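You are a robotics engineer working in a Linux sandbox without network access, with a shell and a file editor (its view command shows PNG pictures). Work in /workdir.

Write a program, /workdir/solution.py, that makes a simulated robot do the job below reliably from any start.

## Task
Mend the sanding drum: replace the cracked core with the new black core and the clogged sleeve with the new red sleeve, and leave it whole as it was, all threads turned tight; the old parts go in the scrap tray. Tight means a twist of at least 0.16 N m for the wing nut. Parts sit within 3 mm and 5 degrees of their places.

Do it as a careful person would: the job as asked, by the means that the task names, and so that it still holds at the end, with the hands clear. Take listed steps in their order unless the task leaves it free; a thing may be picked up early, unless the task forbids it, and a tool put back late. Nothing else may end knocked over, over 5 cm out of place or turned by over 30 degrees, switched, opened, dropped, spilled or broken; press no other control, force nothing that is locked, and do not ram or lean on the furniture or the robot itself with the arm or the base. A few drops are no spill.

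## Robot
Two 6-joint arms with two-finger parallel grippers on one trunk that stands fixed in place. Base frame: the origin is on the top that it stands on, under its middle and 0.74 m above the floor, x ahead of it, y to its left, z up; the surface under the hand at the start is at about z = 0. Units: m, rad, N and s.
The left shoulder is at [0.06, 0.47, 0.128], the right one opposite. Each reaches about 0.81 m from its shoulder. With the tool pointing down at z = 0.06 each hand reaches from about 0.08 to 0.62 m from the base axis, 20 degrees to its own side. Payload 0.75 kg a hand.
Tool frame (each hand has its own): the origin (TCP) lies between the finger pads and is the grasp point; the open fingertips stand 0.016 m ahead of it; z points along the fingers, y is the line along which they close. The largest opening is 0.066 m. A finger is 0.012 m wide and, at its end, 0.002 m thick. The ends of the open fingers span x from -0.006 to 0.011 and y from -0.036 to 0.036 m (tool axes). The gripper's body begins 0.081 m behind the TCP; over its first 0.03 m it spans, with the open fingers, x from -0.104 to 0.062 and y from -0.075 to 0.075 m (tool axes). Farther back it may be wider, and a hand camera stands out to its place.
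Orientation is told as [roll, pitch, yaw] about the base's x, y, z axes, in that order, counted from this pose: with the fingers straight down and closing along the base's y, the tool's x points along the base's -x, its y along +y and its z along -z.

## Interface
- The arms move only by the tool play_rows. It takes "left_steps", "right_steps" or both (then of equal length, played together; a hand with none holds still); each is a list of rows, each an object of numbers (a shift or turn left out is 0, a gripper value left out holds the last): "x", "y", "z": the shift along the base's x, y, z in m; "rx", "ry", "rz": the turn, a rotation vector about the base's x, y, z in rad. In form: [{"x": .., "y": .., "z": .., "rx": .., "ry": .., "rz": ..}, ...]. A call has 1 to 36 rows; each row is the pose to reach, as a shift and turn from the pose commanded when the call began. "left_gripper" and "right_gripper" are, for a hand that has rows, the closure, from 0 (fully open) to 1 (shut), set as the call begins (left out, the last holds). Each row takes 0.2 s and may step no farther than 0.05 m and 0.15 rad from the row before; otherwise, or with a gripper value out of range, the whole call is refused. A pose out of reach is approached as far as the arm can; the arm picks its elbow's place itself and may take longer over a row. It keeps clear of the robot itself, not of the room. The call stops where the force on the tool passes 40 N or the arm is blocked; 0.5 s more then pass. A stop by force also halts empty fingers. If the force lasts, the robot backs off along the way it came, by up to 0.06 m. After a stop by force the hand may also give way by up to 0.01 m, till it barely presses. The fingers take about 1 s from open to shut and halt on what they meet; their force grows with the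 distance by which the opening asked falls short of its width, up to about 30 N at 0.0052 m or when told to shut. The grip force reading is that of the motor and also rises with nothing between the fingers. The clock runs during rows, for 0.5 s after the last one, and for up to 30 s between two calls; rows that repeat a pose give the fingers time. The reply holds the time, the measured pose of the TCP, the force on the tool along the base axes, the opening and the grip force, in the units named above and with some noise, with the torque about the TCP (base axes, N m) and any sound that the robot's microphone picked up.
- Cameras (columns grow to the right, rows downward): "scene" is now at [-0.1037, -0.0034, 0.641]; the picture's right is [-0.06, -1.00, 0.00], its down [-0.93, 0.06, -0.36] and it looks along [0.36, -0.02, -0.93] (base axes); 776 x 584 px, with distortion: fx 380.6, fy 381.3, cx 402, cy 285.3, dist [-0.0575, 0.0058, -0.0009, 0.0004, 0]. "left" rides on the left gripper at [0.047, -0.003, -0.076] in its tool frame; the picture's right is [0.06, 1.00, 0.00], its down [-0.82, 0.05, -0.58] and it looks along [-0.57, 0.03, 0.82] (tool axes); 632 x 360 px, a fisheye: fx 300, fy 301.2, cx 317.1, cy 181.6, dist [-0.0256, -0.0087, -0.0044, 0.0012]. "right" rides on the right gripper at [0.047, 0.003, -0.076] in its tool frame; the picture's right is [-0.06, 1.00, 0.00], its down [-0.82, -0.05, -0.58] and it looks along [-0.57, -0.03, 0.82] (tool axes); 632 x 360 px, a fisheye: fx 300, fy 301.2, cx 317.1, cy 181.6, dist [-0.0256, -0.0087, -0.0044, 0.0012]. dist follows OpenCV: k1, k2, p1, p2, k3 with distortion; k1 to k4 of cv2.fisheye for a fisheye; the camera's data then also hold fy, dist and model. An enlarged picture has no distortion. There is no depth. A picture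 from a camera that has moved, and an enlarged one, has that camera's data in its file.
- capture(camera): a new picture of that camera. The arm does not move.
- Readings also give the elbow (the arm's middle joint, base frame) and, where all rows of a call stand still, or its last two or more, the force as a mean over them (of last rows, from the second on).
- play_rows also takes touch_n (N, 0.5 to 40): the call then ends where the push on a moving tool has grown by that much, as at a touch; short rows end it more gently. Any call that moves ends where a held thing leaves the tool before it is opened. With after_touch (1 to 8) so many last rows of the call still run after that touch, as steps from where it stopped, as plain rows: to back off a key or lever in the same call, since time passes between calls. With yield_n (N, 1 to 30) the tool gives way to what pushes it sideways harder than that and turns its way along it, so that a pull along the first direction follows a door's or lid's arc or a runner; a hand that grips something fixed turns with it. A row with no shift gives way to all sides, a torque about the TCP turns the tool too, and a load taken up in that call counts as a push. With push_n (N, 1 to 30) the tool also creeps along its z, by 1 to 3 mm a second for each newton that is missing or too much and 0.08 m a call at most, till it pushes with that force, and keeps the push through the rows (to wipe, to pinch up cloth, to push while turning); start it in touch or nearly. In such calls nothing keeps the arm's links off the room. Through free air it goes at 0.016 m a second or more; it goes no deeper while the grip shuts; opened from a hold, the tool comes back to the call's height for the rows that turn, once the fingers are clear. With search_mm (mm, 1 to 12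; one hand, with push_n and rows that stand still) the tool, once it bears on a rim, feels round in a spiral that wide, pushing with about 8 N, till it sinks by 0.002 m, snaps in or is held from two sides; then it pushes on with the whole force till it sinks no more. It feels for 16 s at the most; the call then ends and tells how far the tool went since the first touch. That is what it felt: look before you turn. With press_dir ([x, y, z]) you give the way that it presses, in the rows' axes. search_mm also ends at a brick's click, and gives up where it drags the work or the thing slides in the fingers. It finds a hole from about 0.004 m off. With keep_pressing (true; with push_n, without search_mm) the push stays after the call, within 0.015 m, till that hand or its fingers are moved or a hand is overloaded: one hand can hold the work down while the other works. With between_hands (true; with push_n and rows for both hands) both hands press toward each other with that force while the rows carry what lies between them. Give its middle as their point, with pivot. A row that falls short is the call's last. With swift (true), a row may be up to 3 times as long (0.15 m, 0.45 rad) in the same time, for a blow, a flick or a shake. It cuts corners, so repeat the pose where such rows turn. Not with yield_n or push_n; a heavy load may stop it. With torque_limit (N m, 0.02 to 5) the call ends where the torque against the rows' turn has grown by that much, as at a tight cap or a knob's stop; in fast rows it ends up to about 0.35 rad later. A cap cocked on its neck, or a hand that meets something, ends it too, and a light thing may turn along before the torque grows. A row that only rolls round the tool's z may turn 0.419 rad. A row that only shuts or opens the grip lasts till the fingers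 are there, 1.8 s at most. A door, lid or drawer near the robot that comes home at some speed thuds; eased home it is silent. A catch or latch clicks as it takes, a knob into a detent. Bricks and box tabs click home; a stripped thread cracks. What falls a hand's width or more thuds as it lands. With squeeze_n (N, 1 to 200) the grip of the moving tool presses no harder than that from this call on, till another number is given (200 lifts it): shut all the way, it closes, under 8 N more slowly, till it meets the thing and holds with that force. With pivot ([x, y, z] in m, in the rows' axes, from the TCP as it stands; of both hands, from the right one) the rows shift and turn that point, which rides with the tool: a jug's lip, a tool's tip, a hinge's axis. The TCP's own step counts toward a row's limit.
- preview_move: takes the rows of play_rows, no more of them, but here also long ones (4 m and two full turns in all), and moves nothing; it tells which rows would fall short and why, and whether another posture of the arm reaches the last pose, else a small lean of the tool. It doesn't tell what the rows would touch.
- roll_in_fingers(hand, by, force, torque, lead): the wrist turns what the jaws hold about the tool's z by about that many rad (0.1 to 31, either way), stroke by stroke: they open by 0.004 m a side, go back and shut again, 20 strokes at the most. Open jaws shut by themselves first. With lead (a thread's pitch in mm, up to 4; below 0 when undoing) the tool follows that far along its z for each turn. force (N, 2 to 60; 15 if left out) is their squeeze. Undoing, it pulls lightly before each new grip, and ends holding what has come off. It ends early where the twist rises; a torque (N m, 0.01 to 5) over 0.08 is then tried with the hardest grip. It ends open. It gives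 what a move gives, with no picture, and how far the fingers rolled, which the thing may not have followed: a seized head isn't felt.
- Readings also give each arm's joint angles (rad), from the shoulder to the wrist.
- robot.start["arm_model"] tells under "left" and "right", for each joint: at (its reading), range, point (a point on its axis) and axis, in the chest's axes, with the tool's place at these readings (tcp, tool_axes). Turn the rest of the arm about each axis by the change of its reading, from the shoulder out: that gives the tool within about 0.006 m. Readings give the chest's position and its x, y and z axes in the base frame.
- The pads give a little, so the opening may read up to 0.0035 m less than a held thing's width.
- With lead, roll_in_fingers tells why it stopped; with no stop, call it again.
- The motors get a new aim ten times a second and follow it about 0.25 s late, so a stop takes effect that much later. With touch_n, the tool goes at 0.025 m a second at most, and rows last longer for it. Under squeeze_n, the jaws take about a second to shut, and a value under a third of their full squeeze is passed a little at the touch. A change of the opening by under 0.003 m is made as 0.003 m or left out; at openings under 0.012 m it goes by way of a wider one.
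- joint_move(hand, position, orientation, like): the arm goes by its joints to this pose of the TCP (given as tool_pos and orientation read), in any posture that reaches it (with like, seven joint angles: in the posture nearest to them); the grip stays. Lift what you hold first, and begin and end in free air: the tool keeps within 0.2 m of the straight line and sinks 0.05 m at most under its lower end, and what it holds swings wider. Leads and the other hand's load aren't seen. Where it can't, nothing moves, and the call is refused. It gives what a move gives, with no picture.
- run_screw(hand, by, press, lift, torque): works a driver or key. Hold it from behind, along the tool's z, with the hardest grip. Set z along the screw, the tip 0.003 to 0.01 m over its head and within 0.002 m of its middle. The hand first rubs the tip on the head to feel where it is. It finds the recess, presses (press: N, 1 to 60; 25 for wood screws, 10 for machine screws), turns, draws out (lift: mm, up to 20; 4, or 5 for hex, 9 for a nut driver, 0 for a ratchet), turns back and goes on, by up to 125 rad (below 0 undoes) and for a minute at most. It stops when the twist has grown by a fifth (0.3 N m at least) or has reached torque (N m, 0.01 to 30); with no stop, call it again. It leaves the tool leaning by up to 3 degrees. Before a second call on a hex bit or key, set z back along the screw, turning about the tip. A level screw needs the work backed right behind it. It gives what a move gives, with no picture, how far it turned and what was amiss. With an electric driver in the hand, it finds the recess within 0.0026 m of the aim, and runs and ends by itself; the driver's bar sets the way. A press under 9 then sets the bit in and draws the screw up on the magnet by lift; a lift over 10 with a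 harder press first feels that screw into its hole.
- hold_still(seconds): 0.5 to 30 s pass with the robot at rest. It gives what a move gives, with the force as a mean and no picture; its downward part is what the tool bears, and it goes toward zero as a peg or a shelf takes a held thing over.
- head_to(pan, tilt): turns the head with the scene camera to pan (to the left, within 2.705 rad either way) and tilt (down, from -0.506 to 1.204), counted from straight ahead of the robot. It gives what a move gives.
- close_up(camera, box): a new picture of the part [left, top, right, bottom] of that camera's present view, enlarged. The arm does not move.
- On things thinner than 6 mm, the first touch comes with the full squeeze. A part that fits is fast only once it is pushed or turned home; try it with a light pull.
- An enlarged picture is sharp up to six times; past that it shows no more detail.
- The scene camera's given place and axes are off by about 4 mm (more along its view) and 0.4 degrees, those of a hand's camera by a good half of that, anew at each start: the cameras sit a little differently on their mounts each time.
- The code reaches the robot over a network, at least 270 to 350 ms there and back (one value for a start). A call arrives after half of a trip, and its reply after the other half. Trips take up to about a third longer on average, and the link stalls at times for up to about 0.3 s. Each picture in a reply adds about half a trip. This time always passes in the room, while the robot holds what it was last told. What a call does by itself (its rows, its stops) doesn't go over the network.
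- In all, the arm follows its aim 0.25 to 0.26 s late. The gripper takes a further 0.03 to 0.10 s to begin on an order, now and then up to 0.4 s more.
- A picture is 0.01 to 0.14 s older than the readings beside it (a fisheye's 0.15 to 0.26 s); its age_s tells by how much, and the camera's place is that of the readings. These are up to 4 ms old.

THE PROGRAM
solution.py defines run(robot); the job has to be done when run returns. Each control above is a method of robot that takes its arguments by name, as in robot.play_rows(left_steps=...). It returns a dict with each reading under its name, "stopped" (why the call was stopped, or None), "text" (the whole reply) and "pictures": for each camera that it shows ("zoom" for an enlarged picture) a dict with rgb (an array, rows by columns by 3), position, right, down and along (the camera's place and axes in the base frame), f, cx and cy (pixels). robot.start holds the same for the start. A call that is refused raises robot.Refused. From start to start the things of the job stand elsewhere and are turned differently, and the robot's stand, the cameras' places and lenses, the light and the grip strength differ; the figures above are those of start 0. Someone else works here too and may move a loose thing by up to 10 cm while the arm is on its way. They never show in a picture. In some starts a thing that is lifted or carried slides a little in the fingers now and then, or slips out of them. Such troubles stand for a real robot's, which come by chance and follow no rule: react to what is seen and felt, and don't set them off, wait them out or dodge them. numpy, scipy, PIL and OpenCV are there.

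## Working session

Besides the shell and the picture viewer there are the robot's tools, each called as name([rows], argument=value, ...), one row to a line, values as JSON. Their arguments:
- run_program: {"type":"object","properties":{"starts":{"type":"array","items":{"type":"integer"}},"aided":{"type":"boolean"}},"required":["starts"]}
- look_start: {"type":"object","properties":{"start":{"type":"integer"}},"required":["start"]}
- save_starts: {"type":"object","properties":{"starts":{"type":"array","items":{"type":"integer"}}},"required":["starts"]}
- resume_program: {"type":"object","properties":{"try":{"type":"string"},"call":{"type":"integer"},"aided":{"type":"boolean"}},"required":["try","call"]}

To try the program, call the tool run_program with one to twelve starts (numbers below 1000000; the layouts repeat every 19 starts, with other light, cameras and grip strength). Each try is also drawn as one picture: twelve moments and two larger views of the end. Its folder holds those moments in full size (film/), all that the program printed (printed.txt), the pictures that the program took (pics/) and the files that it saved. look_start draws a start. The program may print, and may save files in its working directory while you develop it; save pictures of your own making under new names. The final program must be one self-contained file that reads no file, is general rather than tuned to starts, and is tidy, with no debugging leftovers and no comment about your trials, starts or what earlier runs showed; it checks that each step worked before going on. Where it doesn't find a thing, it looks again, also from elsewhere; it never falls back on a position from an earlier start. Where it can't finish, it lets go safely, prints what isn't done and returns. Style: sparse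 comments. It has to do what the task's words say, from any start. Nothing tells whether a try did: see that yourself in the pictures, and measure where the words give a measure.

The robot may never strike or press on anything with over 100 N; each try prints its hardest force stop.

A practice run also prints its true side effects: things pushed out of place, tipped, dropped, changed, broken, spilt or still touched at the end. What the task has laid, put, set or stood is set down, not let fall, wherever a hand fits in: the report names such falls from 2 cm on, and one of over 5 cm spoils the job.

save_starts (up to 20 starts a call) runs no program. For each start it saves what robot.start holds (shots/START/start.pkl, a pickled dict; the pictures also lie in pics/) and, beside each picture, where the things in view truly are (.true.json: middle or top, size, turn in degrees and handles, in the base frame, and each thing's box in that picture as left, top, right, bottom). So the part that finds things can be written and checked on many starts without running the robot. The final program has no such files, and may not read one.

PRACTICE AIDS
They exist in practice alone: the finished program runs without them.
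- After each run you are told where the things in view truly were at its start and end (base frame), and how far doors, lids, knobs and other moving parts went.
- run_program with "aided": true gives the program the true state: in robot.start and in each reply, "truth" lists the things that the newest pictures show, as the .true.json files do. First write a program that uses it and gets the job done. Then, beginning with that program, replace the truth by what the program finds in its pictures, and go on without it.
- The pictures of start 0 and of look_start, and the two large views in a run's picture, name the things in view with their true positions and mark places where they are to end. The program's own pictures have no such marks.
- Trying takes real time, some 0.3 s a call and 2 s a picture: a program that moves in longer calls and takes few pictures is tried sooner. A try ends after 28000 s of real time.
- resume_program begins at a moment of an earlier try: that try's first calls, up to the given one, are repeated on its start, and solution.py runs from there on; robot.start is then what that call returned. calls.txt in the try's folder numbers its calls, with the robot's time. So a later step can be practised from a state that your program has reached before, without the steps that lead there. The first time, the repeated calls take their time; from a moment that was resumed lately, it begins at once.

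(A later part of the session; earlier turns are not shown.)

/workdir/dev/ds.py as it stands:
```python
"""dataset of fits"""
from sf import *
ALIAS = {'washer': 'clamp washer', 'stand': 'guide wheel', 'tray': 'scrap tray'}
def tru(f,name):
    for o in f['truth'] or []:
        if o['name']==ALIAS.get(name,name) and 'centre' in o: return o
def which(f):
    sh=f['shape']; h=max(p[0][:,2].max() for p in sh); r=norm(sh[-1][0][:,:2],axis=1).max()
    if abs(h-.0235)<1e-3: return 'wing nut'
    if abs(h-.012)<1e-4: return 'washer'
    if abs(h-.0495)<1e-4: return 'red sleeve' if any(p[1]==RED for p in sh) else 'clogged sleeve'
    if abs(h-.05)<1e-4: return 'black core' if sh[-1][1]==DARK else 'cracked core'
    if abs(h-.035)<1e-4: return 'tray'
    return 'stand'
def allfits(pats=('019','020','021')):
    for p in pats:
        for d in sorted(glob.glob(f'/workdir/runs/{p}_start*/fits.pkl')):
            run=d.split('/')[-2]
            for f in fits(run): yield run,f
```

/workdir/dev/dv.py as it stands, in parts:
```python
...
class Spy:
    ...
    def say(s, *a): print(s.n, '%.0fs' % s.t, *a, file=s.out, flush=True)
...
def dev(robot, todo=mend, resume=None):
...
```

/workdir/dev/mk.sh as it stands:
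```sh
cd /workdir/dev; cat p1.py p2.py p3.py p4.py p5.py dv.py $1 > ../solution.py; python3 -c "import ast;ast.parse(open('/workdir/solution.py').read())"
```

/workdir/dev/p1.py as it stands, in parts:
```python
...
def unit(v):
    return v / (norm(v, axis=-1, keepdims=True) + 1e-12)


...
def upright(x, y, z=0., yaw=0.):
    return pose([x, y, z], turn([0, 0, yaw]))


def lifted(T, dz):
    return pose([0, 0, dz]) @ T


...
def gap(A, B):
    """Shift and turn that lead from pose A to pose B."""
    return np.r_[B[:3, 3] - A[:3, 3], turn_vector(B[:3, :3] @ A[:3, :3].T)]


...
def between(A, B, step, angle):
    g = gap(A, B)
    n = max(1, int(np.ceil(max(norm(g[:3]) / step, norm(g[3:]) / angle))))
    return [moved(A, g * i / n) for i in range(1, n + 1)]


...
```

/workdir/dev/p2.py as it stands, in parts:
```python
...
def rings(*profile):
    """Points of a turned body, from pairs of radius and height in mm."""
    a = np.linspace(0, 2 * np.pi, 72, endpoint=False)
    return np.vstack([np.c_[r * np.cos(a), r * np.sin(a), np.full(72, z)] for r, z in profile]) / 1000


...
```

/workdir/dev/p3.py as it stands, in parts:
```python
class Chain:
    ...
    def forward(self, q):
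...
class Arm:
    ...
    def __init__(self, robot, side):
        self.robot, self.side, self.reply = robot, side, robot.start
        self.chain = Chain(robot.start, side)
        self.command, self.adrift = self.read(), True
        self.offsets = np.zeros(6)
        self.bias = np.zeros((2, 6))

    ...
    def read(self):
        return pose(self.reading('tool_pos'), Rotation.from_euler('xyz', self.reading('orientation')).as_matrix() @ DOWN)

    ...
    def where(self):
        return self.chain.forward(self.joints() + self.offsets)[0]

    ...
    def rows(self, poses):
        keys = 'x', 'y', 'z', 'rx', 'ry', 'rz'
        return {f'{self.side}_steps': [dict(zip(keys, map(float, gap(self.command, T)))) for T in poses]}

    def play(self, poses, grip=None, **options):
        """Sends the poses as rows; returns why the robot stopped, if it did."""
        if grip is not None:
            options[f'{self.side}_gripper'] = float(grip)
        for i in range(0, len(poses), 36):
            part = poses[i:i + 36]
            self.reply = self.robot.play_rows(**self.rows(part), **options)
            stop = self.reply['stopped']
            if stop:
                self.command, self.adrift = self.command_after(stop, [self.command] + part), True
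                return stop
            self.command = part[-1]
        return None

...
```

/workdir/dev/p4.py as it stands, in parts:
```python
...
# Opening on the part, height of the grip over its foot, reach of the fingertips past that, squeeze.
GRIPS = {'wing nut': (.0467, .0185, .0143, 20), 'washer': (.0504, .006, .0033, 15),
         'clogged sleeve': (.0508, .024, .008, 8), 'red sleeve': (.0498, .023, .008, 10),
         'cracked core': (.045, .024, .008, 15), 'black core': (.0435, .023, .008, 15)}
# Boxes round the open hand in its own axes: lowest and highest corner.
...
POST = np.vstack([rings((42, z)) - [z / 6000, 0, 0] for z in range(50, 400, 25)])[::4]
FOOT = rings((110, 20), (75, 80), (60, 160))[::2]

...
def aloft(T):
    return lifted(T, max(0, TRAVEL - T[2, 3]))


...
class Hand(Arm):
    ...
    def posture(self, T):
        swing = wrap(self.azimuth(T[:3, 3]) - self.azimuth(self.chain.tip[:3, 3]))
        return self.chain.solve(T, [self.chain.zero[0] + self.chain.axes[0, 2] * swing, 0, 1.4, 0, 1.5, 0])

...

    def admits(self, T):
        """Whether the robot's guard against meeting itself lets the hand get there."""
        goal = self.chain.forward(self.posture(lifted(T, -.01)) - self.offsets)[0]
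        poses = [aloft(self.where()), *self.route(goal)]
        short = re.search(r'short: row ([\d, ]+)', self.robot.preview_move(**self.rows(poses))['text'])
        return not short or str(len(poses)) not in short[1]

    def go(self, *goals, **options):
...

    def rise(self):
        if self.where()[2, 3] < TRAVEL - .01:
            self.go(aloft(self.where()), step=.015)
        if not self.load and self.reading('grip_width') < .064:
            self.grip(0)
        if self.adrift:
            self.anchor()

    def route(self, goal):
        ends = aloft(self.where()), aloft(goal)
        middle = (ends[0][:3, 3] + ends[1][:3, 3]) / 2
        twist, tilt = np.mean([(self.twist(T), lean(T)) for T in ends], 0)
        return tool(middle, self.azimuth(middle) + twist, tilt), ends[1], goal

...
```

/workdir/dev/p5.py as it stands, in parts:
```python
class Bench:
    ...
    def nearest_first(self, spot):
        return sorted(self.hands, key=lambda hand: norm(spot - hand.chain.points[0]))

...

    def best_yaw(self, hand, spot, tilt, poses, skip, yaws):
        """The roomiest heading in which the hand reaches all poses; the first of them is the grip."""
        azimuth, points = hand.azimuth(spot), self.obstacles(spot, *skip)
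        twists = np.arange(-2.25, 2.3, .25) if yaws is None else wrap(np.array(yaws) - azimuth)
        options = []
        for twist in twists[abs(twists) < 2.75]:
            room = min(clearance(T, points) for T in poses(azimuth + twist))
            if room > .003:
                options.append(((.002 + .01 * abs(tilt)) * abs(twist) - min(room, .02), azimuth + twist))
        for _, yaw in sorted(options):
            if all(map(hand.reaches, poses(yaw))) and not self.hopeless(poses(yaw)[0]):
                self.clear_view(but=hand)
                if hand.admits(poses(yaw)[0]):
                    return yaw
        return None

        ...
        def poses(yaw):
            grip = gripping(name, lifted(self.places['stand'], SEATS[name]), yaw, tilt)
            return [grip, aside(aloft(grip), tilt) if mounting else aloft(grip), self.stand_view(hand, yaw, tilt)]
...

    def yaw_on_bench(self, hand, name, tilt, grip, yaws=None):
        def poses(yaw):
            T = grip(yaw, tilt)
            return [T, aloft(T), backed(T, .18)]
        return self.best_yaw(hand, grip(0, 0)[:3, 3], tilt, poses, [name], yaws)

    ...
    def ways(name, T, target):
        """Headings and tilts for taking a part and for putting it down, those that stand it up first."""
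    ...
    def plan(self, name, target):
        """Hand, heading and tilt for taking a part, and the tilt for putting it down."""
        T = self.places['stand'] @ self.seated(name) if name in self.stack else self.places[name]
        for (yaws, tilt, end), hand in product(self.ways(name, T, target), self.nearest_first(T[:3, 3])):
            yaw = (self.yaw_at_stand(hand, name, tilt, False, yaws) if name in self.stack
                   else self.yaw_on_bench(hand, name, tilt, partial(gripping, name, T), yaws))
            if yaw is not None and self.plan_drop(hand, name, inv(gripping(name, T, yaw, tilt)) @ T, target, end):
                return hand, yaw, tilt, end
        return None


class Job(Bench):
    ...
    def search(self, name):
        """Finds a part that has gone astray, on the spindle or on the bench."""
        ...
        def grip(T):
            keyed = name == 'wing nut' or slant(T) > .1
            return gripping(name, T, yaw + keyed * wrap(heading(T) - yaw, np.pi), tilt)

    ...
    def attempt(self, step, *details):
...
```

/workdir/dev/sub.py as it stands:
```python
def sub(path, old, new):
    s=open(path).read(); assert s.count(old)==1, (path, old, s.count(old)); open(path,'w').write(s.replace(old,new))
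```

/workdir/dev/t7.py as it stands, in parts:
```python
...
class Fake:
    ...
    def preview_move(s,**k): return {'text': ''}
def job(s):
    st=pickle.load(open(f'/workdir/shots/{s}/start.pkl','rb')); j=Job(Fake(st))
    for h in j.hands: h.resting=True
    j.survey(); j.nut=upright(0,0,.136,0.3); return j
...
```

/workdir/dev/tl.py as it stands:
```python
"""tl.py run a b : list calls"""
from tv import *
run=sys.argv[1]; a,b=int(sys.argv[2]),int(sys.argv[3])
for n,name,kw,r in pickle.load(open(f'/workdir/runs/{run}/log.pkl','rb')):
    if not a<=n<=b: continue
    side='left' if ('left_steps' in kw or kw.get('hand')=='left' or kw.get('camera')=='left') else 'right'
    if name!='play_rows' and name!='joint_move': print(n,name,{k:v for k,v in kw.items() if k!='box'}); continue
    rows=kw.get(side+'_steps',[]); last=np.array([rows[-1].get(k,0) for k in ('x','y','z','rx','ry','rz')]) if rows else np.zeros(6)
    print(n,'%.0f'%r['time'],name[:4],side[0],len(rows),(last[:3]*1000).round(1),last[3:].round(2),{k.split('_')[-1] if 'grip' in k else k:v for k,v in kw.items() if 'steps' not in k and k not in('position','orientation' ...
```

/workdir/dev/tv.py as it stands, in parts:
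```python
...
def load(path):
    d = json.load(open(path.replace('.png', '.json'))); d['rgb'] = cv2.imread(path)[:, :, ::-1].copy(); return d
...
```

```bash
cd /workdir/dev; ls ../runs | tail -40; cat t7.py; cat e15.py; cat tv.py; ls ../shots
```

```text
022_start7
022_start8
023_start38
023_start39
023_start40
023_start41
023_start42
023_start43
023_start44
023_start45
023_start46
023_start47
023_start48
023_start49
024_start39
025_start39
025_start50
025_start51
025_start52
025_start53
025_start54
025_start55
025_start56
025_start57
025_start59
025_start60
025_start61
026_start39
026_start50
026_start51
026_start52
026_start53
026_start54
026_start55
026_start56
026_start57
026_start59
026_start60
026_start61
027_start39
from tv import *
class Fake:
    Refused = KeyError
    def __init__(s,st): s.start=st
    def capture(s,camera): return s.start
    def head_to(s,**k): pass
    def preview_move(s,**k): return {'text': ''}
def job(s):
    st=pickle.load(open(f'/workdir/shots/{s}/start.pkl','rb')); j=Job(Fake(st))
    for h in j.hands: h.resting=True
    j.survey(); j.nut=upright(0,0,.136,0.3); return j
if __name__=='__main__':
  for s in map(int,sys.argv[1:]):
    t0=time.time(); j=job(s); line=''
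    for name,target in (('wing nut', 'bench'), ('washer', 'bench'), ('clogged sleeve', 'tray'), ('cracked core', 'tray'),('black core', 'stand'), ('red sleeve', 'stand'), ('washer', 'stand'), ('wing nut', 'stand')):
        p=j.plan(name,target)
        if not p: line+=' | NO '+name; break
        h,yaw,tilt,end=p
        T=j.places['stand']@j.seated(name) if name in j.stack else j.places[name]
        if name in j.stack: j.stack.remove(name)
        else: del j.places[name]
        held=inv(gripping(name,T,yaw,tilt))@T
        spot,y2=j.plan_drop(h,name,held,target,end); P=putting(name,held,spot,y2,end)
        line+=' | %s t%.2f %.1f %.1f'%(h.side[0],tilt,wrap(yaw-h.azimuth(T[:3,3])),h.twist(P))+(' %s'%(P[:2,3]*100).round().astype(int) if target=='bench' else '')
        if target=='stand': j.stack.append(name)
        else: j.places[name]=tidied(name,P@held)
    print(s,(j.places['stand'][:2,3]*100).round().astype(int),line,'%.0fs'%(time.time()-t0),flush=True)
def todo(job, b):
    h = job.hands[0]; job.clear_view(); h.anchor()
    P = job.places['black core']; az = h.azimuth(P[:3, 3]); pts = job.obstacles(P[:3, 3], 'black core')
    for tilt in (-.35, -.2, 0, .2, .35, .5):
        line = ''
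        for tw in (-2.25, -1.5, -.75, -.5, -.25, 0, .25, .5, .75, 1.5, 2.25):
            T = gripping('black core', P, az + tw, tilt)
            goal = h.chain.forward(h.posture(lifted(T, -.01)) - h.offsets)[0]
            out = []
            for fine in (0, 1):
                poses = [aloft(h.where()), *h.route(goal)]
                if fine: poses = poses[:-1] + between(poses[-2], goal, .008, 1)
                t = b.preview_move(**h.rows(poses))['text']; m = re.search(r'short by ([\d.]+)', t)
                out.append('ok' if t == 'every row is in reach' else m[1][2:] + ('b' if 'body' in t else 'j') if m else t)
            line += ' %s/%s c%d' % (*out, 1000 * min(clearance(X, pts) for X in (T, aloft(T), backed(T, .18))))
        print(tilt, line)
def run(robot):
    dev(robot, todo, '026_start39/cp182')
import json, pickle, glob, sys, time
exec(open('/workdir/dev/p1.py').read()); exec(open('/workdir/dev/p2.py').read()); exec(open('/workdir/dev/p3.py').read()); exec(open('/workdir/dev/p4.py').read()); exec(open('/workdir/dev/p5.py').read())
from mont import mont
from truth import things
np.set_printoptions(precision=4, suppress=True, linewidth=200)
def load(path):
    d = json.load(open(path.replace('.png', '.json'))); d['rgb'] = cv2.imread(path)[:, :, ::-1].copy(); return d
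def draw(shot, items, k=1, box=None, thick=14):
    im = cv2.resize(shot.image[:, :, ::-1].clip(0, 255).astype(np.uint8), None, fx=k, fy=k, interpolation=cv2.INTER_CUBIC)
    for shape, T in items:
        P, N, cue, grp = shot.outline(shape, T)
        if not len(P): continue
        U = shot.project(P); t, ok = shot.edges(U, N, cue, 2)
        for u, a, o in zip(U, t, ok):
            cv2.circle(im, tuple(np.round(((u + .5) * k - .5) * 16).astype(int)), thick, (0, 255, 0) if o and abs(a) < 1.5 else (0, 0, 255), -1, cv2.LINE_AA, 4)
    if box: im = im[box[1] * k:box[3] * k, box[0] * k:box[2] * k]
    return im
def readpose(r, side): return pose(r[side + '_tool_pos'], Rotation.from_euler('xyz', r[side + '_orientation']).as_matrix() @ DOWN)
def defish(pic, f=700):
    K = np.array([[pic['f'], 0, pic['cx']], [0, pic['fy'], pic['cy']], [0, 0, 1.]]); K2 = np.array([[f, 0, 450], [0, f, 350], [0, 0, 1.]])
    m = cv2.fisheye.initUndistortRectifyMap(K, np.array(pic['dist']), np.eye(3), K2, (900, 700), cv2.CV_32FC1)
    return dict(rgb=cv2.remap(pic['rgb'], *m, cv2.INTER_CUBIC), f=f, cx=450, cy=350, **{k: pic[k] for k in ('position', 'right', 'down', 'along')})
def fmt(T): return '%s r%s' % ((T[:3, 3] * 1000).round(1), np.degrees(turn_vector(T[:3, :3])).round(1))
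0
1
10
11
12
13
14
15
16
17
18
2
3
4
5
6
7
8
9
```

```bash
cd /workdir/dev; for d in ../runs/027*; do echo $d; cat $d/printed.txt | head -80; done; ls ../runs/026_start39
```

```text
../runs/027_start39
-0.35  053b/007b c-13 048b/009b c-4 ok/ok c16 ok/ok c15 ok/ok c19 ok/ok c21 ok/ok c20 ok/ok c14 ok/ok c12 058b/01b c-5 061b/01b c-63
-0.2  047b/011b c-13 05b/01b c-4 ok/005b c12 ok/ok c4 ok/ok c6 ok/ok c7 ok/ok c6 ok/ok c1 ok/ok c7 059b/007b c-5 056b/004b c-56
0  039b/01b c-11 05b/004b c-12 03b/009b c5 ok/ok c1 ok/ok c-6 ok/ok c-10 ok/ok c-8 ok/ok c-2 02b/01b c-2 059b/007b c-5 046b/011b c-25
0.2  021b/007b c-5 053b/007b c-12 047b/009b c-40 03b/006b c-42 ok/ok c-41 ok/ok c-26 004b/003b c-13 019b/009b c-7 035b/009b c-10 058b/008b c-5 031b/007b c-3
0.35  ok/ok c3 056b/011b c-12 055b/009b c-73 042b/003b c-71 03b/005b c-56 014b/005b c-39 014b/005b c-17 032b/006b c-22 044b/011b c-17 058b/008b c-4 ok/006b c3
0.5  ok/ok c8 059b/005b c-12 06b/005b c-73 051b/003b c-69 04b/007b c-68 031b/004b c-42 034b/008b c-39 039b/006b c-39 051b/01b c-27 06b/01b c-4 ok/ok c11
calls.txt
cp110.pkl
cp114.pkl
cp149.pkl
cp182.pkl
cp197.pkl
cp2.pkl
cp209.pkl
cp227.pkl
cp28.pkl
cp6.pkl
cp71.pkl
cp85.pkl
cp91.pkl
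film
film.png
fits.pkl
log.pkl
pics
printed.txt
solution.py
trace.txt
```

```bash
cd /workdir/dev; grep -n "" ../runs/026_start39/trace.txt | sed -n '/STEP carry black core/,$p' | cut -c1-230 | head -50; python3 tl.py 026_start39 182 230 | grep -v preview | cut -c1-220
```

```text
101:182 394s STEP carry black core stand
102:184 397s    PREVIEW left hand would fall short: row 4 (row 4: the arm would meet the robot's body; short by 0.032 m and 0.0 rad; no clear po
103:185 397s    PREVIEW left hand would fall short: row 4 (row 4: the arm would meet the robot's body; short by 0.037 m and 0.0 rad; no clear po
104:187 397s   plan ('black core', 'stand') -> left yaw 1.74 tilt 0.35 end 0.35
105:189 405s     match see_part q0.98 [196.9 392.6  -0.7] r[-0.  -0.1 -0.3] d [-3.2  2.6 -0.7]
106:189 405s   see_part black core [197 394  25] y142.0 t0
107:191 407s     match see_part q0.98 [196.9 392.6  -0.4] r[ 0.  -0.1 -0.7] d [-0.   0.1  0.3]
108:191 407s   see_part black core [197 394  25] y142.0 t0
109:196 415s MISHAP pick Mishap('the fingers came down on something') ['pick:1092', 'enclose:635']
110:197 418s STEP carry black core stand
111:198 418s    PREVIEW left hand would fall short: row 4 (row 4: the arm would meet the robot's body; short by 0.044 m and 0.0 rad; no clear po
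112:200 418s   plan ('black core', 'stand') -> left yaw 1.74 tilt 0.50 end 0.50
113:202 422s     match see_part q0.96 [197.  392.8  -0.7] r[-0.  -0.2 -1.8] d [ 0.2  0.2 -0.3]
114:202 422s   see_part black core [197 394  25] y142.0 t0
115:204 425s     match see_part q0.93 [197.  392.7  -0.7] r[ 0.  -0.2 -2.1] d [-0.  -0.1  0. ]
116:204 425s   see_part black core [197 394  25] y142.0 t0
117:208 431s MISHAP pick Mishap('the fingers came down on something') ['pick:1092', 'enclose:635']
118:209 434s STEP carry black core stand
119:210 434s    PREVIEW left hand would fall short: row 4 (row 4: the arm would meet the robot's body; short by 0.025 m and 0.0 rad; no clear po
120:211 434s    PREVIEW left hand would fall short: row 4 (row 4: the arm would meet the robot's body; short by 0.017 m and 0.0 rad; no clear po
121:212 434s    PREVIEW left hand would fall short: row 3, 4 (row 3: joint 6 at its end (1 is at the shoulder); short by 0.003 m and 0.96 rad; a
122:213 434s    PREVIEW left hand would fall short: row 3, 4 (row 3: joint 6 at its end (1 is at the shoulder); short by 0.003 m and 0.925 rad; 
123:214 434s    PREVIEW left hand would fall short: row 4 (row 4: the arm would meet the robot's body; short by 0.004 m and 0.0 rad; no clear po
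124:216 434s   plan ('black core', 'stand') -> left yaw 1.75 tilt 0.62 end 0.62
125:218 440s     match see_part q0.98 [196.7 393.1  -0.8] r[ 0.  -0.1 -2.6] d [-0.3  0.3 -0.2]
126:218 440s   see_part black core [197 394  25] y142.0 t0
127:220 443s     match see_part q0.94 [197.1 392.6  -0.5] r[ 0.  -0.2 -1.3] d [ 0.3 -0.4  0.3]
128:220 443s   see_part black core [197 394  25] y142.0 t0
129:226 451s MISHAP pick Mishap('the fingers came down on something') ['pick:1092', 'enclose:635']
130:227 452s STEP carry black core stand
131:228 452s    PREVIEW left hand would fall short: row 1, 2, 3, 4 (row 1: the arm would meet the robot's body; short by 0.011 m and 0.035 rad; 
132:229 452s    PREVIEW left hand would fall short: row 1, 2, 3, 4 (row 1: the arm would meet the robot's body; short by 0.011 m and 0.035 rad; 
133:230 452s    PREVIEW left hand would fall short: row 1, 2, 3, 4 (row 1: the arm would meet the robot's body; short by 0.011 m and 0.035 rad; 
134:231 452s    PREVIEW left hand would fall short: row 1, 2, 3, 4 (row 1: the arm would meet the robot's body; short by 0.011 m and 0.035 rad; 
135:232 452s    PREVIEW left hand would fall short: row 1, 2, 3, 4 (row 1: the arm would meet the robot's body; short by 0.011 m and 0.035 rad; 
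136:233 452s    PREVIEW left hand would fall short: row 1, 2, 4 (row 1: the arm would meet the robot's body; short by 0.011 m and 0.035 rad; ano
137:234 452s    PREVIEW left hand would fall short: row 1, 2, 3, 4 (row 1: the arm would meet the robot's body; short by 0.011 m and 0.035 rad; 
138:235 452s    PREVIEW left hand would fall short: row 1, 2, 3, 4 (row 1: the arm would meet the robot's body; short by 0.011 m and 0.035 rad; 
139:236 452s    PREVIEW left hand would fall short: row 1, 2, 3, 4 (row 1: the arm would meet the robot's body; short by 0.011 m and 0.035 rad; 
140:237 452s    PREVIEW left hand would fall short: row 1, 2, 3, 4 (row 1: the arm would meet the robot's body; short by 0.011 m and 0.035 rad; 
141:238 452s    PREVIEW left hand would fall short: row 1, 2, 3, 4 (row 1: the arm would meet the robot's body; short by 0.011 m and 0.035 rad; 
142:239 452s    PREVIEW left hand would fall short: row 1, 2, 3, 4 (row 1: the arm would meet the robot's body; short by 0.011 m and 0.035 rad; 
143:240 452s    PREVIEW left hand would fall short: row 1, 2, 3, 4 (row 1: the arm would meet the robot's body; short by 0.011 m and 0.035 rad; 
144:241 452s    PREVIEW left hand would fall short: row 1, 2, 3, 4 (row 1: the arm would meet the robot's body; short by 0.011 m and 0.035 rad; 
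145:242 452s    PREVIEW left hand would fall short: row 1, 2, 3, 4 (row 1: the arm would meet the robot's body; short by 0.011 m and 0.035 rad; 
146:243 452s    PREVIEW left hand would fall short: row 1, 2, 3, 4 (row 1: the arm would meet the robot's body; short by 0.011 m and 0.035 rad; 
147:244 452s    PREVIEW left hand would fall short: row 1, 2, 3, 4 (row 1: the arm would meet the robot's body; short by 0.011 m and 0.035 rad; 
148:245 452s    PREVIEW left hand would fall short: row 1, 2, 3, 4 (row 1: the arm would meet the robot's body; short by 0.011 m and 0.035 rad; 
149:246 452s    PREVIEW left hand would fall short: row 1, 2, 3, 4 (row 1: the arm would meet the robot's body; short by 0.011 m and 0.035 rad; 
150:247 452s    PREVIEW left hand would fall short: row 1, 2, 3, 4 (row 1: the arm would meet the robot's body; short by 0.011 m and 0.035 rad; 
182 394 play r 8 [ -0.7   3.  110.5] [ 0.01 -0.    0.02] {} -> [ 133.1 -300.5  207. ] [ 0.09 -0.54  1.04] F [-1.3, -1.7, -5.1] T -0.03 w 0.066 0.1  
183 397 play r 13 [ 172.6 -165.1  109.5] [-0.29  0.45 -1.07] {} -> [ 304.6 -462.4  315.7] [ 0.05 -0.03 -0.04] F [-4.7, 0.5, -6.4] T -0.01 w 0.066 0.1  
188 405 play l 21 [ -90.3 -128.1 -217.5] [ 0.27 -0.28  1.71] {} -> [209.4 345.5 108.4] [ 0.   -0.35  1.7 ] F [0.9, -0.8, 4.1] T 0.06 w 0.066 0.1  
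189 close_up {'camera': 'left'}
190 407 play l 4 [ -5.3  25.3 -26.6] [-0.01 -0.01 -0.  ] {} -> [204.3 370.   79.4] [-0.   -0.35  1.71] F [3.8, -4.8, 0.8] T 0.1 w 0.066 0.0  
191 close_up {'camera': 'left'}
192 409 play l 3 [-5.4 24.2  4. ] [0.01 0.01 0.  ] {} -> [199.5 393.2  82.9] [ 0.   -0.36  1.71] F [3.8, -4.0, -1.8] T 0.0 w 0.066 0.0  
193 411 play l 2 [  0.5  -1.7 -12.2] [ 0. -0. -0.] {} -> [200.  393.2  72.4] [-0.01 -0.35  1.71] F [1.3, -0.9, 3.8] T 0.08 w 0.066 0.1  
194 412 play l 4 [  0.2   0.3 -13.5] [-0.  0.  0.] {} -> [200.5 392.7  59.9] [-0.01 -0.35  1.71] F [1.5, -0.8, 4.4] T 0.07 w 0.066 0.0  
195 414 play l 4 [ -0.3  -0.6 -13.2] [ 0.  0. -0.] {} -> [200.6 392.4  58.5] [-0.01 -0.35  1.71] F [1.2, -0.2, 4.0] T 0.06 w 0.066 0.0  
196 415 play l 1 [ 0.  0. -4.] [0. 0. 0.] {} -> [200.5 392.6  58.4] [-0.01 -0.36  1.71] F [1.1, -1.2, 3.0] T 0.07 w 0.066 0.2  
197 418 play l 11 [  1.1   0.3 170.1] [-0.01 -0.02  0.02] {} -> [199.9 393.  222.5] [-0.01 -0.36  1.72] F [-1.1, -0.6, -4.8] T -0.01 w 0.066 0.0  
201 422 play l 7 [   6.7  -56.8 -114.9] [0.15 0.04 0.  ] {} -> [207.  336.2 112. ] [-0.   -0.51  1.72] F [0.7, -1.1, 3.7] T 0.04 w 0.066 0.1  
202 close_up {'camera': 'left'}
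203 425 play l 5 [ -3.2  29.2 -26.1] [ 0.01  0.   -0.  ] {} -> [203.5 365.2  85.7] [-0.   -0.52  1.72] F [1.2, -3.2, 3.2] T 0.09 w 0.066 0.1  
204 close_up {'camera': 'left'}
205 427 play l 3 [-5.4 29.1  7.7] [-0.01 -0.01 -0.  ] {} -> [198.1 393.7  92. ] [ 0.   -0.52  1.72] F [4.2, -5.1, -0.4] T 0.07 w 0.066 0.0  
206 428 play l 2 [ -1.4   1.7 -14.6] [ 0.01  0.01 -0.  ] {} -> [196.7 396.2  79.5] [ 0.   -0.52  1.72] F [0.7, -1.5, 3.2] T 0.11 w 0.066 0.1  
207 430 play l 4 [-2.7  2.9 -6.3] [0.01 0.01 0.  ] {} -> [195.7 397.8  79.1] [ 0.01 -0.53  1.71] F [2.3, -2.7, 0.5] T 0.01 w 0.066 0.1  
208 431 play l 1 [ 0.  0. -4.] [0. 0. 0.] {} -> [195.6 398.   79.1] [ 0.01 -0.53  1.71] F [2.0, -1.7, 1.0] T 0.02 w 0.066 0.1  
209 434 play l 10 [  2.8  -1.5 149.8] [ 0.   -0.02  0.02] {} -> [196.7 398.4 224.3] [ 0.01 -0.55  1.73] F [-0.5, 0.9, -5.1] T -0.06 w 0.066 0.0  
217 440 play l 9 [  10.   -66.1 -125.6] [ 0.1   0.03 -0.01] {} -> [209.2 331.6 103.9] [ 0.   -0.63  1.72] F [1.7, -1.0, 2.7] T -0.02 w 0.066 0.2  
218 close_up {'camera': 'left'}
219 443 play l 4 [ -5.8  31.2 -21.5] [ 0.  0. -0.] {} -> [203.4 359.4  82.2] [ 0.01 -0.64  1.72] F [0.7, -2.1, 3.6] T 0.1 w 0.066 0.1  
220 close_up {'camera': 'left'}
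221 445 play l 4 [-4.5 32.1 14.1] [-0.02 -0.01 -0.  ] {} -> [198.1 392.1  94.3] [-0.   -0.63  1.72] F [3.9, -5.4, -0.3] T 0.13 w 0.066 0.1  
222 446 play l 2 [ -1.9   2.8 -15.6] [ 0.02  0.02 -0.  ] {} -> [196.  395.7  80.2] [ 0.01 -0.64  1.71] F [0.2, -2.5, 2.7] T 0.09 w 0.066 0.0  
223 448 play l 4 [-2.8  2.8 -5.3] [0.01 0.   0.  ] {} -> [195.3 396.7  79.9] [ 0.02 -0.64  1.7 ] F [2.2, -2.8, 2.9] T 0.0 w 0.066 0.0  
224 449 play l 1 [ 0.  0. -4.] [0. 0. 0.] {} -> [195.5 396.5  77.6] [ 0.02 -0.65  1.7 ] F [0.5, -1.4, 4.3] T 0.08 w 0.066 0.0  
225 450 play l 6 [ 0.4 -0.8 -7.7] [-0. -0. -0.] {} -> [194.5 398.2  78.8] [ 0.02 -0.66  1.7 ] F [2.8, -3.1, -3.4] T -0.01 w 0.066 0.0  
226 451 play l 1 [ 0.  0. -4.] [0. 0. 0.] {} -> [194.6 398.2  78.7] [ 0.02 -0.66  1.7 ] F [2.4, -3.8, 0.5] T 0.07 w 0.066 0.0  
227 452 play l 11 [  4.8  -2.7 162.6] [ 0.02 -0.02  0.02] {} -> [194.5 398.4  78.7] [ 0.02 -0.66  1.7 ] F [2.2, -4.1, 0.6] T 0.11 w 0.066 0.0  
```

View /workdir/runs/026_start39/film.png

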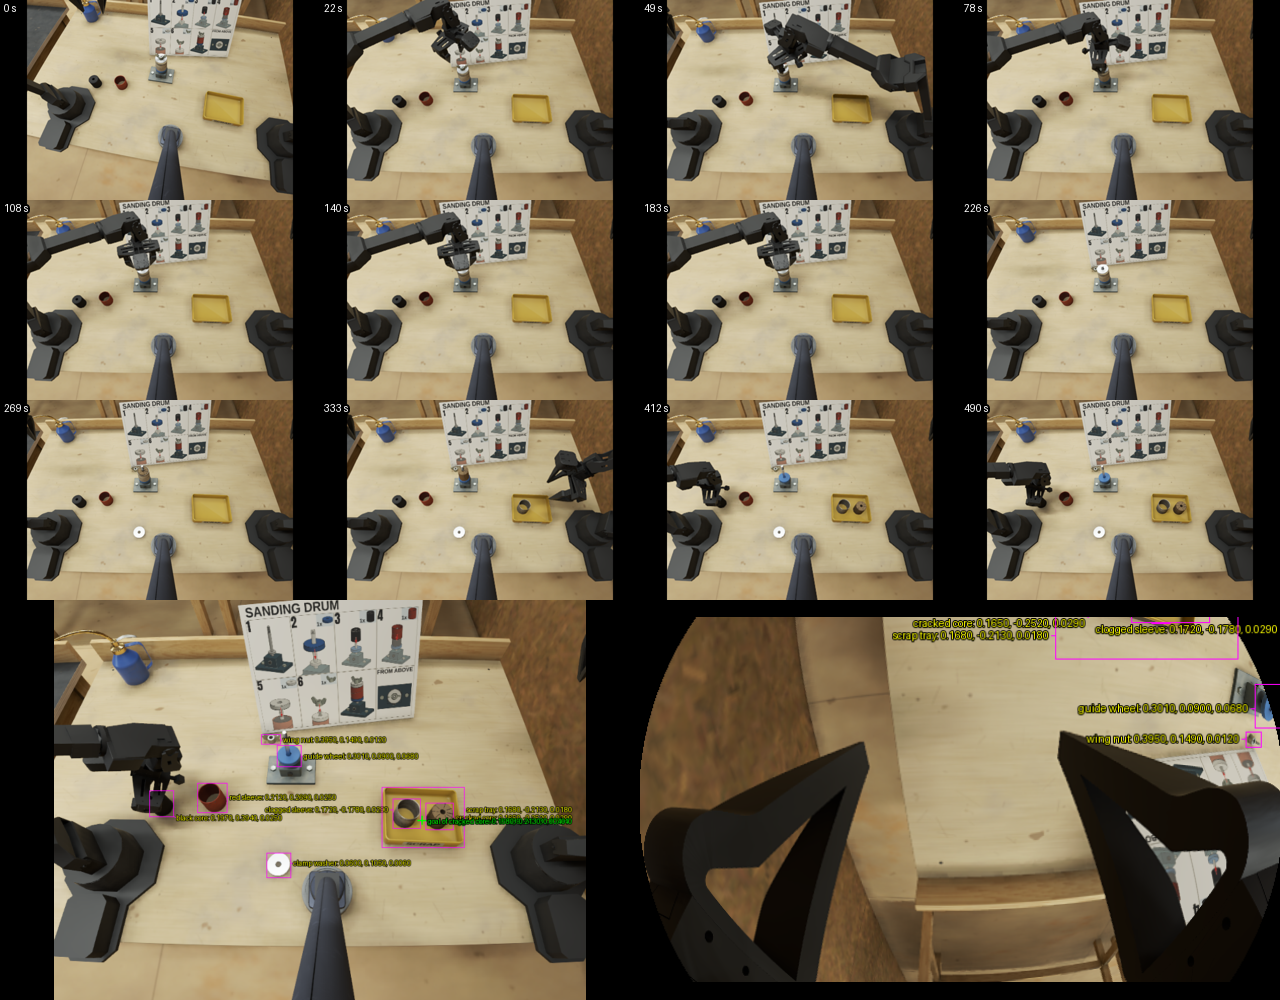

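```bash
cd /workdir/dev; python3 - <<'E'
import pickle,glob
L=pickle.load(open('../runs/026_start39/log.pkl','rb'))
for n,name,kw,r in L:
    if name=='play_rows' and (192<=n<=227 or n>600):
        ks={k:v for k,v in r.items() if 'reach' in k}
        if ks: print(n,r['time'],ks,[round(x['z'],4) for x in kw.get('left_steps',[])][:6])
# how frequent in other runs
for d in sorted(glob.glob('../runs/02[36]_start*/log.pkl')):
    L=pickle.load(open(d,'rb'))
    out=[(n,list({k:v for k,v in r.items() if 'reach' in k}.values())[0][:150]) for n,name,kw,r in L if name=='play_rows' and any('reach' in k for k in r)]
    if out and '39' not in d: print(d,len(out),out[:4])
E
```

```text
195 413.7 {'left hand out of reach, approached as far as the arm can': "row 2 (row 2: the arm would meet the robot's body; short by 0.008 m and 0.0 rad)"} [-0.0039, -0.0086, -0.0132, -0.0132]
196 414.8 {'left hand out of reach, approached as far as the arm can': "row 1 (row 1: the arm would meet the robot's body; short by 0.004 m and 0.0 rad)"} [-0.004]
207 429.8 {'left hand out of reach, approached as far as the arm can': "row 2 (row 2: the arm would meet the robot's body; short by 0.003 m and 0.0 rad)"} [0.0013, -0.0025, -0.0063, -0.0063]
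208 430.9 {'left hand out of reach, approached as far as the arm can': "row 1 (row 1: the arm would meet the robot's body; short by 0.004 m and 0.0 rad)"} [-0.004]
223 447.6 {'left hand out of reach, approached as far as the arm can': "row 1 (row 1: the arm would meet the robot's body; short by 0.004 m and 0.017 rad)"} [0.0024, -0.0013, -0.0053, -0.0053]
225 449.9 {'left hand out of reach, approached as far as the arm can': "row 1 (row 1: the arm would meet the robot's body; short by 0.005 m and 0.0 rad)"} [0.0089, 0.0049, 0.0007, -0.0035, -0.0077, -0.0077]
227 452.0 {'left hand out of reach, approached as far as the arm can': "row 1 (row 1: the arm would meet the robot's body; short by 0.025 m and 0.017 rad)"} [0.0247, 0.0495, 0.0635, 0.0776, 0.0917, 0.1061]
```

```bash
cd /workdir/dev; python3 - <<'E'
from sub import sub
sub('p3.py', """            stop = self.reply['stopped']
            if stop:""", """            short = [why for name, why in self.reply.items() if 'out of reach' in name]
            stop, self.hemmed_in = self.reply['stopped'] or ''.join(short), bool(short)
            if stop:""")
sub('p3.py', """        self.command, self.adrift = self.read(), True
        self.offsets""", """        self.command, self.adrift, self.hemmed_in = self.read(), True, False
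        self.offsets""")
sub('p4.py', "FOOT = rings((110, 20), (75, 80), (60, 160))[::2]", "FOOT = rings((110, 20), (85, 80), (70, 160))[::2]")
sub('p4.py', """        poses = [aloft(self.where()), *self.route(goal)]
        short = re.search(r'short: row ([\\d, ]+)', self.robot.preview_move(**self.rows(poses))['text'])
        return not short or str(len(poses)) not in short[1]
""", """        poses = [aloft(self.where()), *self.route(goal)[:2], *between(aloft(goal), goal, .008, 1)]
        short = re.search(r'short: row ([\\d, ]+)', self.robot.preview_move(**self.rows(poses))['text'])
        return not short or max(map(int, re.findall(r'\\d+', short[1]))) < 4
""")
sub('p4.py', """    def rise(self):
        if self.where()""", """    def rise(self):
        if self.hemmed_in:
            self.go(upright(*.015 * unit((self.where()[:3, 3] - self.chain.points[0])[:2])) @ self.where(), learn=False)
        if self.where()""")
E
cat > e17.py <<'E'
def todo(job, b):
    h = job.hands[0]; h.command = h.read(); h.adrift = True; h.hemmed_in = True; job.hands[1].hemmed_in = False
    for i in range(3):
        try: h.rise(); break
        except Mishap as e: b.say('mishap', e, h.where()[:3, 3])
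    b.say('risen', h.where()[:3, 3])
    job.failed_grips = []
    job.attempt(job.carry, 'black core', 'stand')
def run(robot):
    dev(robot, todo, '026_start39/cp227')
E
sh mk.sh e17.py; grep -n "^227\|^226" ../runs/026_start39/calls.txt | cut -c1-150; grep -h PREVIEW ../runs/02[36]*/trace.txt | grep -v "row 1, 2" | head -20; python3 t7.py 1 3 6
```

```text
226:226 450.9 s play_rows
227:227 452.0 s play_rows
184 397s    PREVIEW left hand would fall short: row 4 (row 4: the arm would meet the robot's body; short by 0.032 m and 0.0 rad; no clear po
185 397s    PREVIEW left hand would fall short: row 4 (row 4: the arm would meet the robot's body; short by 0.037 m and 0.0 rad; no clear po
198 418s    PREVIEW left hand would fall short: row 4 (row 4: the arm would meet the robot's body; short by 0.044 m and 0.0 rad; no clear po
210 434s    PREVIEW left hand would fall short: row 4 (row 4: the arm would meet the robot's body; short by 0.025 m and 0.0 rad; no clear po
211 434s    PREVIEW left hand would fall short: row 4 (row 4: the arm would meet the robot's body; short by 0.017 m and 0.0 rad; no clear po
212 434s    PREVIEW left hand would fall short: row 3, 4 (row 3: joint 6 at its end (1 is at the shoulder); short by 0.003 m and 0.96 rad; a
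213 434s    PREVIEW left hand would fall short: row 3, 4 (row 3: joint 6 at its end (1 is at the shoulder); short by 0.003 m and 0.925 rad; 
214 434s    PREVIEW left hand would fall short: row 4 (row 4: the arm would meet the robot's body; short by 0.004 m and 0.0 rad; no clear po
214 442s    PREVIEW left hand would fall short: row 3, 4 (row 3: joint 6 at its end (1 is at the shoulder); short by 0.056 m and 1.344 rad; 
215 442s    PREVIEW left hand would fall short: row 3, 4 (row 3: joint 6 at its end (1 is at the shoulder); short by 0.048 m and 1.1 rad; an
216 442s    PREVIEW left hand would fall short: row 3, 4 (row 3: joint 6 at its end (1 is at the shoulder); short by 0.039 m and 0.873 rad; 
82 209s    PREVIEW right hand would fall short: row 3, 4 (row 3: joint 6 at its end (1 is at the shoulder); short by 0.018 m and 1.152 rad;
83 209s    PREVIEW right hand would fall short: row 3, 4 (row 3: joint 6 at its end (1 is at the shoulder); short by 0.015 m and 0.89 rad; 
99 233s    PREVIEW right hand would fall short: row 3, 4 (row 3: joint 6 at its end (1 is at the shoulder); short by 0.018 m and 0.838 rad;
1 [30  9]  | l t0.00 1.3 0.0 [17  9] | l t0.00 0.0 0.0 [33 25] | r t0.50 0.0 0.2 | r t0.50 0.0 -0.0 | l t0.50 2.3 -0.0 | l t0.00 0.0 0.0 | l t0.00 0.0 0.0 | l t0.00 0.0 0.0 20s
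3 [16 10]  | l t0.00 1.6 0.0 [ 9 25] | l t0.00 0.0 -0.5 [27 11] | r t0.35 0.2 0.2 | r t0.35 0.2 1.0 | l t0.00 0.0 -0.0 | l t0.20 1.3 -0.0 | l t0.00 -0.5 0.0 | l t0.00 0.0 0.0 17s
6 [25 -6]  | r t0.00 -0.8 -2.3 [11 -9] | r t0.00 -0.0 -0.3 [ 17 -19] | r t0.00 -0.0 0.7 | r t0.00 -0.0 1.0 | r t0.00 -0.8 0.0 | l t0.35 1.0 0.0 | r t0.00 -0.3 0.0 | r t0.00 -2.3 0.0 11s
```

resume_program(try="026_start39", call=227, aided=true)

```text
start 39: the program ran to its end; ended at 516 s after 36 calls; force stops 0; side effects: none; picture: runs/028_start39/film.png
truly, at the start (base frame, m): guide wheel middle [0.3, 0.09, 0.068], turned -90.0 degrees; black core middle [0.197, 0.394, 0.025], turned 142.0 degrees; red sleeve middle [0.212, 0.269, 0.025], turned 114.0 degrees; clamp washer middle [0.3, 0.09, 0.13], turned -90.0 degrees; wing nut middle [0.3, 0.09, 0.149], turned -90.0 degrees; clogged sleeve middle [0.3, 0.09, 0.099], turned -90.0 degrees; scrap tray top [0.167, -0.215, 0.004], turned -93.0 degrees; scrap tray middle [0.167, -0.215, 0.018], turned -93.0 degrees
truly, at the end (base frame, m): guide wheel middle [0.301, 0.09, 0.068], turned -90.0 degrees; black core middle [0.3, 0.089, 0.099], turned -14.0 degrees; red sleeve middle [0.212, 0.269, 0.025], turned 114.0 degrees; clamp washer middle [0.06, 0.105, 0.006], turned -89.0 degrees; wing nut middle [0.395, 0.149, 0.012], turned -93.0 degrees; cracked core middle [0.165, -0.252, 0.029], turned -92.0 degrees; clogged sleeve middle [0.172, -0.178, 0.029], turned -71.0 degrees; scrap tray top [0.168, -0.213, 0.004], turned -93.0 degrees; leaflet middle [0.539, -0.018, 0.133], turned -82.0 degrees; scrap tray middle [0.168, -0.213, 0.018], turned -93.0 degrees
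```

```bash
cd /workdir/dev; cut -c1-200 ../runs/028_start39/trace.txt;  python3 tl.py 028_start39 227 245 | grep -v preview | cut -c1-220
```

```text
230 458s risen [0.2072 0.3953 0.2012]
230 458s STEP carry black core stand
231 458s    PREVIEW left hand would fall short: row 22, 23, 24, 25, 26 (row 22: the arm would meet the robot's body; short by 0.009 m and 0.
232 458s    PREVIEW left hand would fall short: row 20, 21, 22, 23, 24, 25, 26 (row 20: the arm would meet the robot's body; short by 0.006 
234 458s   plan ('black core', 'stand') -> left yaw 1.75 tilt 0.50 end 0.50
236 463s     match see_part q0.96 [196.8 392.7  -0.8] r[ 0.  -0.2 -2.4] d [-0.3  0.1 -0.3]
236 463s   see_part black core [197 394  25] y142.0 t0
238 465s     match see_part q0.95 [197.  392.9  -0.4] r[ 0.  -0.2 -2.8] d [0.2 0.2 0.4]
238 465s   see_part black core [197 394  25] y142.0 t0
244 476s   settle miss [ 0.3  0.5 -0.8] l [197.5 391.8  30.9] F[ 4.1 -4.8 -1.1] w0.0660 
246 483s   pick l [194.9 392.7 173.7] r[ 0.5  0.4 99.7] F[-0.3 -0.6 -5.1] w0.0425 black core [196 394 199] y143.0 t1
249 490s     match see_held q1.00 [304.7  79.  170.8] r[ -0.3  -0.2 -58.3] d [ 0.6 -0.7 -0.6]
249 490s   see_held l [304.7  79.  170.8] r[ -0.3  -0.2 -58.3] F[-5.6  6.6 -4.7] w0.0425 black core [305  80 197] y-15.0 t0
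249 490s     fit thread_on q0.93 [299.9  88.9  -2.1] r[-0.1 -0.1  0.3] d [ 0.4 -0.4 -2. ]
251 494s   settle miss [ 0.4 -0.2  0.7] l [300.   88.8 158.6] r[  0.   -0.2 -57.7] F[ 0.7 -0.8  2.8] w0.0425 black core [300  91 185] y-14.0 t0
258 507s   release l [300.   87.7  72.8] r[ -0.2  -0.5 -57.7] F[-4.   6.1 15.8] w0.0442 black core [300  89  99] y-14.0 t0
263 515s     match see_stand q0.66 [299.1  89.9   1. ] r[-0.4  0.1  0.2] d [-0.5  0.8  3.1]
263 515s     match see_stand q0.86 [299.5  89.3  -0.9] r[0.3 0.2 0.3] d [-0.   0.2  1.2]
263 515s   see_stand l [300.4  87.9  -0.4] r[0.  0.  0.3] off [-5.  1.  0. 17.  0. 24.] nut z145.1 yaw 1 n1 
263 515s   carry black core [300  89  99] y-14.0 t0
228 453 play l 2 [ 16.7  -6.5 -12.9] [ 0.02 -0.   -0.01] {} -> [208.2 394.3  64.3] [ 0.03 -0.68  1.69] F [-4.5, 2.9, 0.4] T 0.11 w 0.066 0.0  
229 456 play l 11 [  1.9   2.1 134.3] [ 0.02 -0.01  0.01] {} -> [211.5 395.2 196.3] [ 0.01 -0.7   1.71] F [-0.1, 0.5, -5.3] T -0.01 w 0.066 0.0  
230 458 join l 0 [0. 0. 0.] [0. 0. 0.] {} -> [209.9 395.6 202.6] [ 0.03 -0.71  1.7 ] F [-1.0, 1.2, -4.0] T -0.04 w 0.066 0.0  
235 463 play l 7 [  -2.5  -59.4 -109.3] [-0.19 -0.04 -0.  ] {} -> [208.7 335.2  99.1] [-0.   -0.5   1.71] F [1.3, -1.5, 2.9] T 0.04 w 0.066 0.0  
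236 close_up {'camera': 'left'}
237 465 play l 4 [ -2.5  27.1 -22. ] [-0.01 -0.01 -0.01] {} -> [205.4 362.2  75.5] [ 0.   -0.51  1.71] F [4.5, -5.9, -0.3] T 0.1 w 0.066 0.1  
238 close_up {'camera': 'left'}
239 468 play l 4 [-6.  30.6  7.8] [0.01 0.   0.  ] {} -> [200.6 392.4  82.3] [-0.   -0.51  1.71] F [4.3, -5.8, -1.4] T 0.02 w 0.066 0.1  
240 469 play l 2 [ -0.  -2. -12.] [-0.  0.  0.] {} -> [201.2 391.9  73.1] [ 0.   -0.51  1.71] F [1.2, -0.4, 3.5] T 0.06 w 0.066 0.0  
241 471 play l 4 [  0.7   0.3 -13.2] [ 0. -0. -0.] {} -> [201.1 391.8  59.7] [ 0.   -0.51  1.7 ] F [1.0, -0.7, 4.0] T 0.09 w 0.066 0.1  
242 472 play l 4 [ -0.3  -0.2 -13.5] [-0.  0. -0.] {} -> [201.3 391.3  46.4] [ 0.   -0.51  1.71] F [0.6, -1.5, 4.3] T 0.06 w 0.066 0.1  
243 474 play l 4 [ -0.3  -0.2 -13.5] [-0.  0. -0.] {} -> [200.3 391.1  32.8] [ 0.   -0.51  1.71] F [1.4, -1.2, 3.9] T 0.08 w 0.066 0.1  
244 476 play l 2 [ 0.4 -0.4  1.3] [-0.01 -0.   -0.  ] {} -> [200.6 391.7  31.7] [-0.   -0.51  1.71] F [4.1, -4.8, -1.1] T 0.12 w 0.066 0.2  
245 478 play l 1 [0. 0. 0.] [0. 0. 0.] {'squeeze_n': 15, 'gripper': 1.0} -> [200.4 391.8  31.7] [-0.   -0.51  1.71] F [3.0, -3.8, -1.1] T 0.01 w 0.0428 15.0  
```

```bash
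cd /workdir/dev; python3 - <<'E'
from sub import sub
sub('p4.py', '''    def admits(self, T):
        """Whether the robot's guard against meeting itself lets the hand get there."""
        goal = self.chain.forward(self.posture(lifted(T, -.01)) - self.offsets)[0]
''', '''    def outward(self, T, distance):
        return upright(*distance * unit((T[:3, 3] - self.chain.points[0])[:2])) @ T

    def admits(self, T, margin):
        """Whether the robot's guard against meeting itself lets the hand get there."""
        goal = self.chain.forward(self.posture(self.outward(lifted(T, -.01), -margin)) - self.offsets)[0]
''')
sub('p4.py', """            self.go(upright(*.015 * unit((self.where()[:3, 3] - self.chain.points[0])[:2])) @ self.where(), learn=False)""",
"""            self.go(self.outward(lifted(self.where(), .005), .012), learn=False)""")
sub('p5.py', "def best_yaw(self, hand, spot, tilt, poses, skip, yaws):", "def best_yaw(self, hand, spot, tilt, poses, skip, yaws, margin=0.):")
sub('p5.py', "if hand.admits(poses(yaw)[0]):", "if hand.admits(poses(yaw)[0], margin):")
sub('p5.py', "def yaw_on_bench(self, hand, name, tilt, grip, yaws=None):", "def yaw_on_bench(self, hand, name, tilt, grip, yaws, margin=.015):")
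sub('p5.py', "return self.best_yaw(hand, grip(0, 0)[:3, 3], tilt, poses, [name], yaws)", "return self.best_yaw(hand, grip(0, 0)[:3, 3], tilt, poses, [name], yaws, margin)")
sub('p5.py', """        for (yaws, tilt, end), hand in product(self.ways(name, T, target), self.nearest_first(T[:3, 3])):""",
"""        for margin, (yaws, tilt, end), hand in product((.015, 0), self.ways(name, T, target), self.nearest_first(T[:3, 3])):""")
sub('p5.py', "partial(gripping, name, T), yaws))", "partial(gripping, name, T), yaws, margin))")
sub('p4.py', """GRIPS = {'wing nut': (.0467, .0185, .0143, 20), 'washer': (.0504, .006, .0033, 15),
         'clogged sleeve': (.0508, .024, .008, 8), 'red sleeve': (.0498, .023, .008, 10),
         'cracked core': (.045, .024, .008, 15), 'black core': (.0435, .023, .008, 15)}""",
"""GRIPS = {'wing nut': (.0467, .0185, .0143, 25), 'washer': (.0500, .006, .0033, 28),
         'clogged sleeve': (.0508, .024, .008, 8), 'red sleeve': (.0498, .023, .008, 10),
         'cracked core': (.045, .024, .008, 20), 'black core': (.0435, .023, .008, 15)}""")
E
cat > t19.py <<'E'
from ds import *
rows=[]
for run,f in allfits(('023','026')):
    if f['who'].startswith('thread_on'):
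        rows.append((f['q'],run,f['pic'],len(f['shape']),(gap(f['guess'],f['T'])[:3]*1000).round(1)))
rows.sort(key=lambda r:r[0])
print(len(rows))
for r in rows[:24]: print(r)
E
python3 t19.py
```

```text
91
(np.float64(0.13333333333333333), '026_start57', 357, 8, array([1.1, 0.1, 1.1]))
(np.float64(0.19658119658119658), '023_start46', 245, 8, array([-0.2, -0.7,  3. ]))
(np.float64(0.2692307692307692), '023_start38', 265, 8, array([0.2, 0.7, 3. ]))
(np.float64(0.32), '026_start51', 283, 8, array([-0.7,  1.6,  0.7]))
(np.float64(0.3469387755102041), '026_start51', 273, 8, array([-0.5,  1.7,  0.6]))
(np.float64(0.36082474226804123), '026_start51', 326, 8, array([-1. ,  1.6,  1.3]))
(np.float64(0.3979591836734694), '026_start51', 290, 8, array([-0.7,  1.8,  0.8]))
(np.float64(0.4), '023_start49', 267, 8, array([0.3, 0.6, 3.4]))
(np.float64(0.4175824175824176), '026_start57', 313, 6, array([-0.9, -0.2,  0.5]))
(np.float64(0.49), '026_start57', 323, 6, array([-0.7, -0.2,  0.8]))
(np.float64(0.510548523206751), '023_start44', 265, 12, array([-0.9,  1. , -0. ]))
(np.float64(0.5555555555555556), '026_start54', 240, 5, array([-0.7, -0.7,  0.4]))
(np.float64(0.5719424460431655), '023_start45', 276, 12, array([-1.5, -0.7,  0.6]))
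(np.float64(0.6504854368932039), '026_start61', 240, 5, array([0.2, 0. , 1.5]))
(np.float64(0.6666666666666666), '023_start42', 186, 5, array([0.2, 0.2, 1.1]))
(np.float64(0.6678700361010831), '026_start57', 389, 12, array([ 1.4,  0. , -2. ]))
(np.float64(0.7083333333333334), '023_start48', 191, 5, array([-0.2, -0.2, -0.6]))
(np.float64(0.7195121951219512), '026_start51', 207, 5, array([0.4, 0.5, 0.4]))
(np.float64(0.7468354430379747), '026_start53', 233, 5, array([0.6, 0. , 0.3]))
(np.float64(0.7641509433962265), '026_start56', 229, 5, array([-1.3, -0.6,  1.3]))
(np.float64(0.8076923076923077), '026_start57', 277, 5, array([ 0.4, -0.3,  0.7]))
(np.float64(0.8378378378378378), '023_start48', 248, 8, array([0.3, 0.5, 0.3]))
(np.float64(0.8507462686567164), '023_start48', 220, 6, array([1. , 0.4, 0.3]))
(np.float64(0.8541666666666666), '026_start61', 301, 8, array([ 0.1, -0.4, -0.6]))
```

```bash
cd /workdir/dev; python3 sf.py 4 400 026_start57:357,313,389 023_start46:245 023_start38:265 026_start51:283 023_start44:265 026_start54:240
```

```text
(no output)
```

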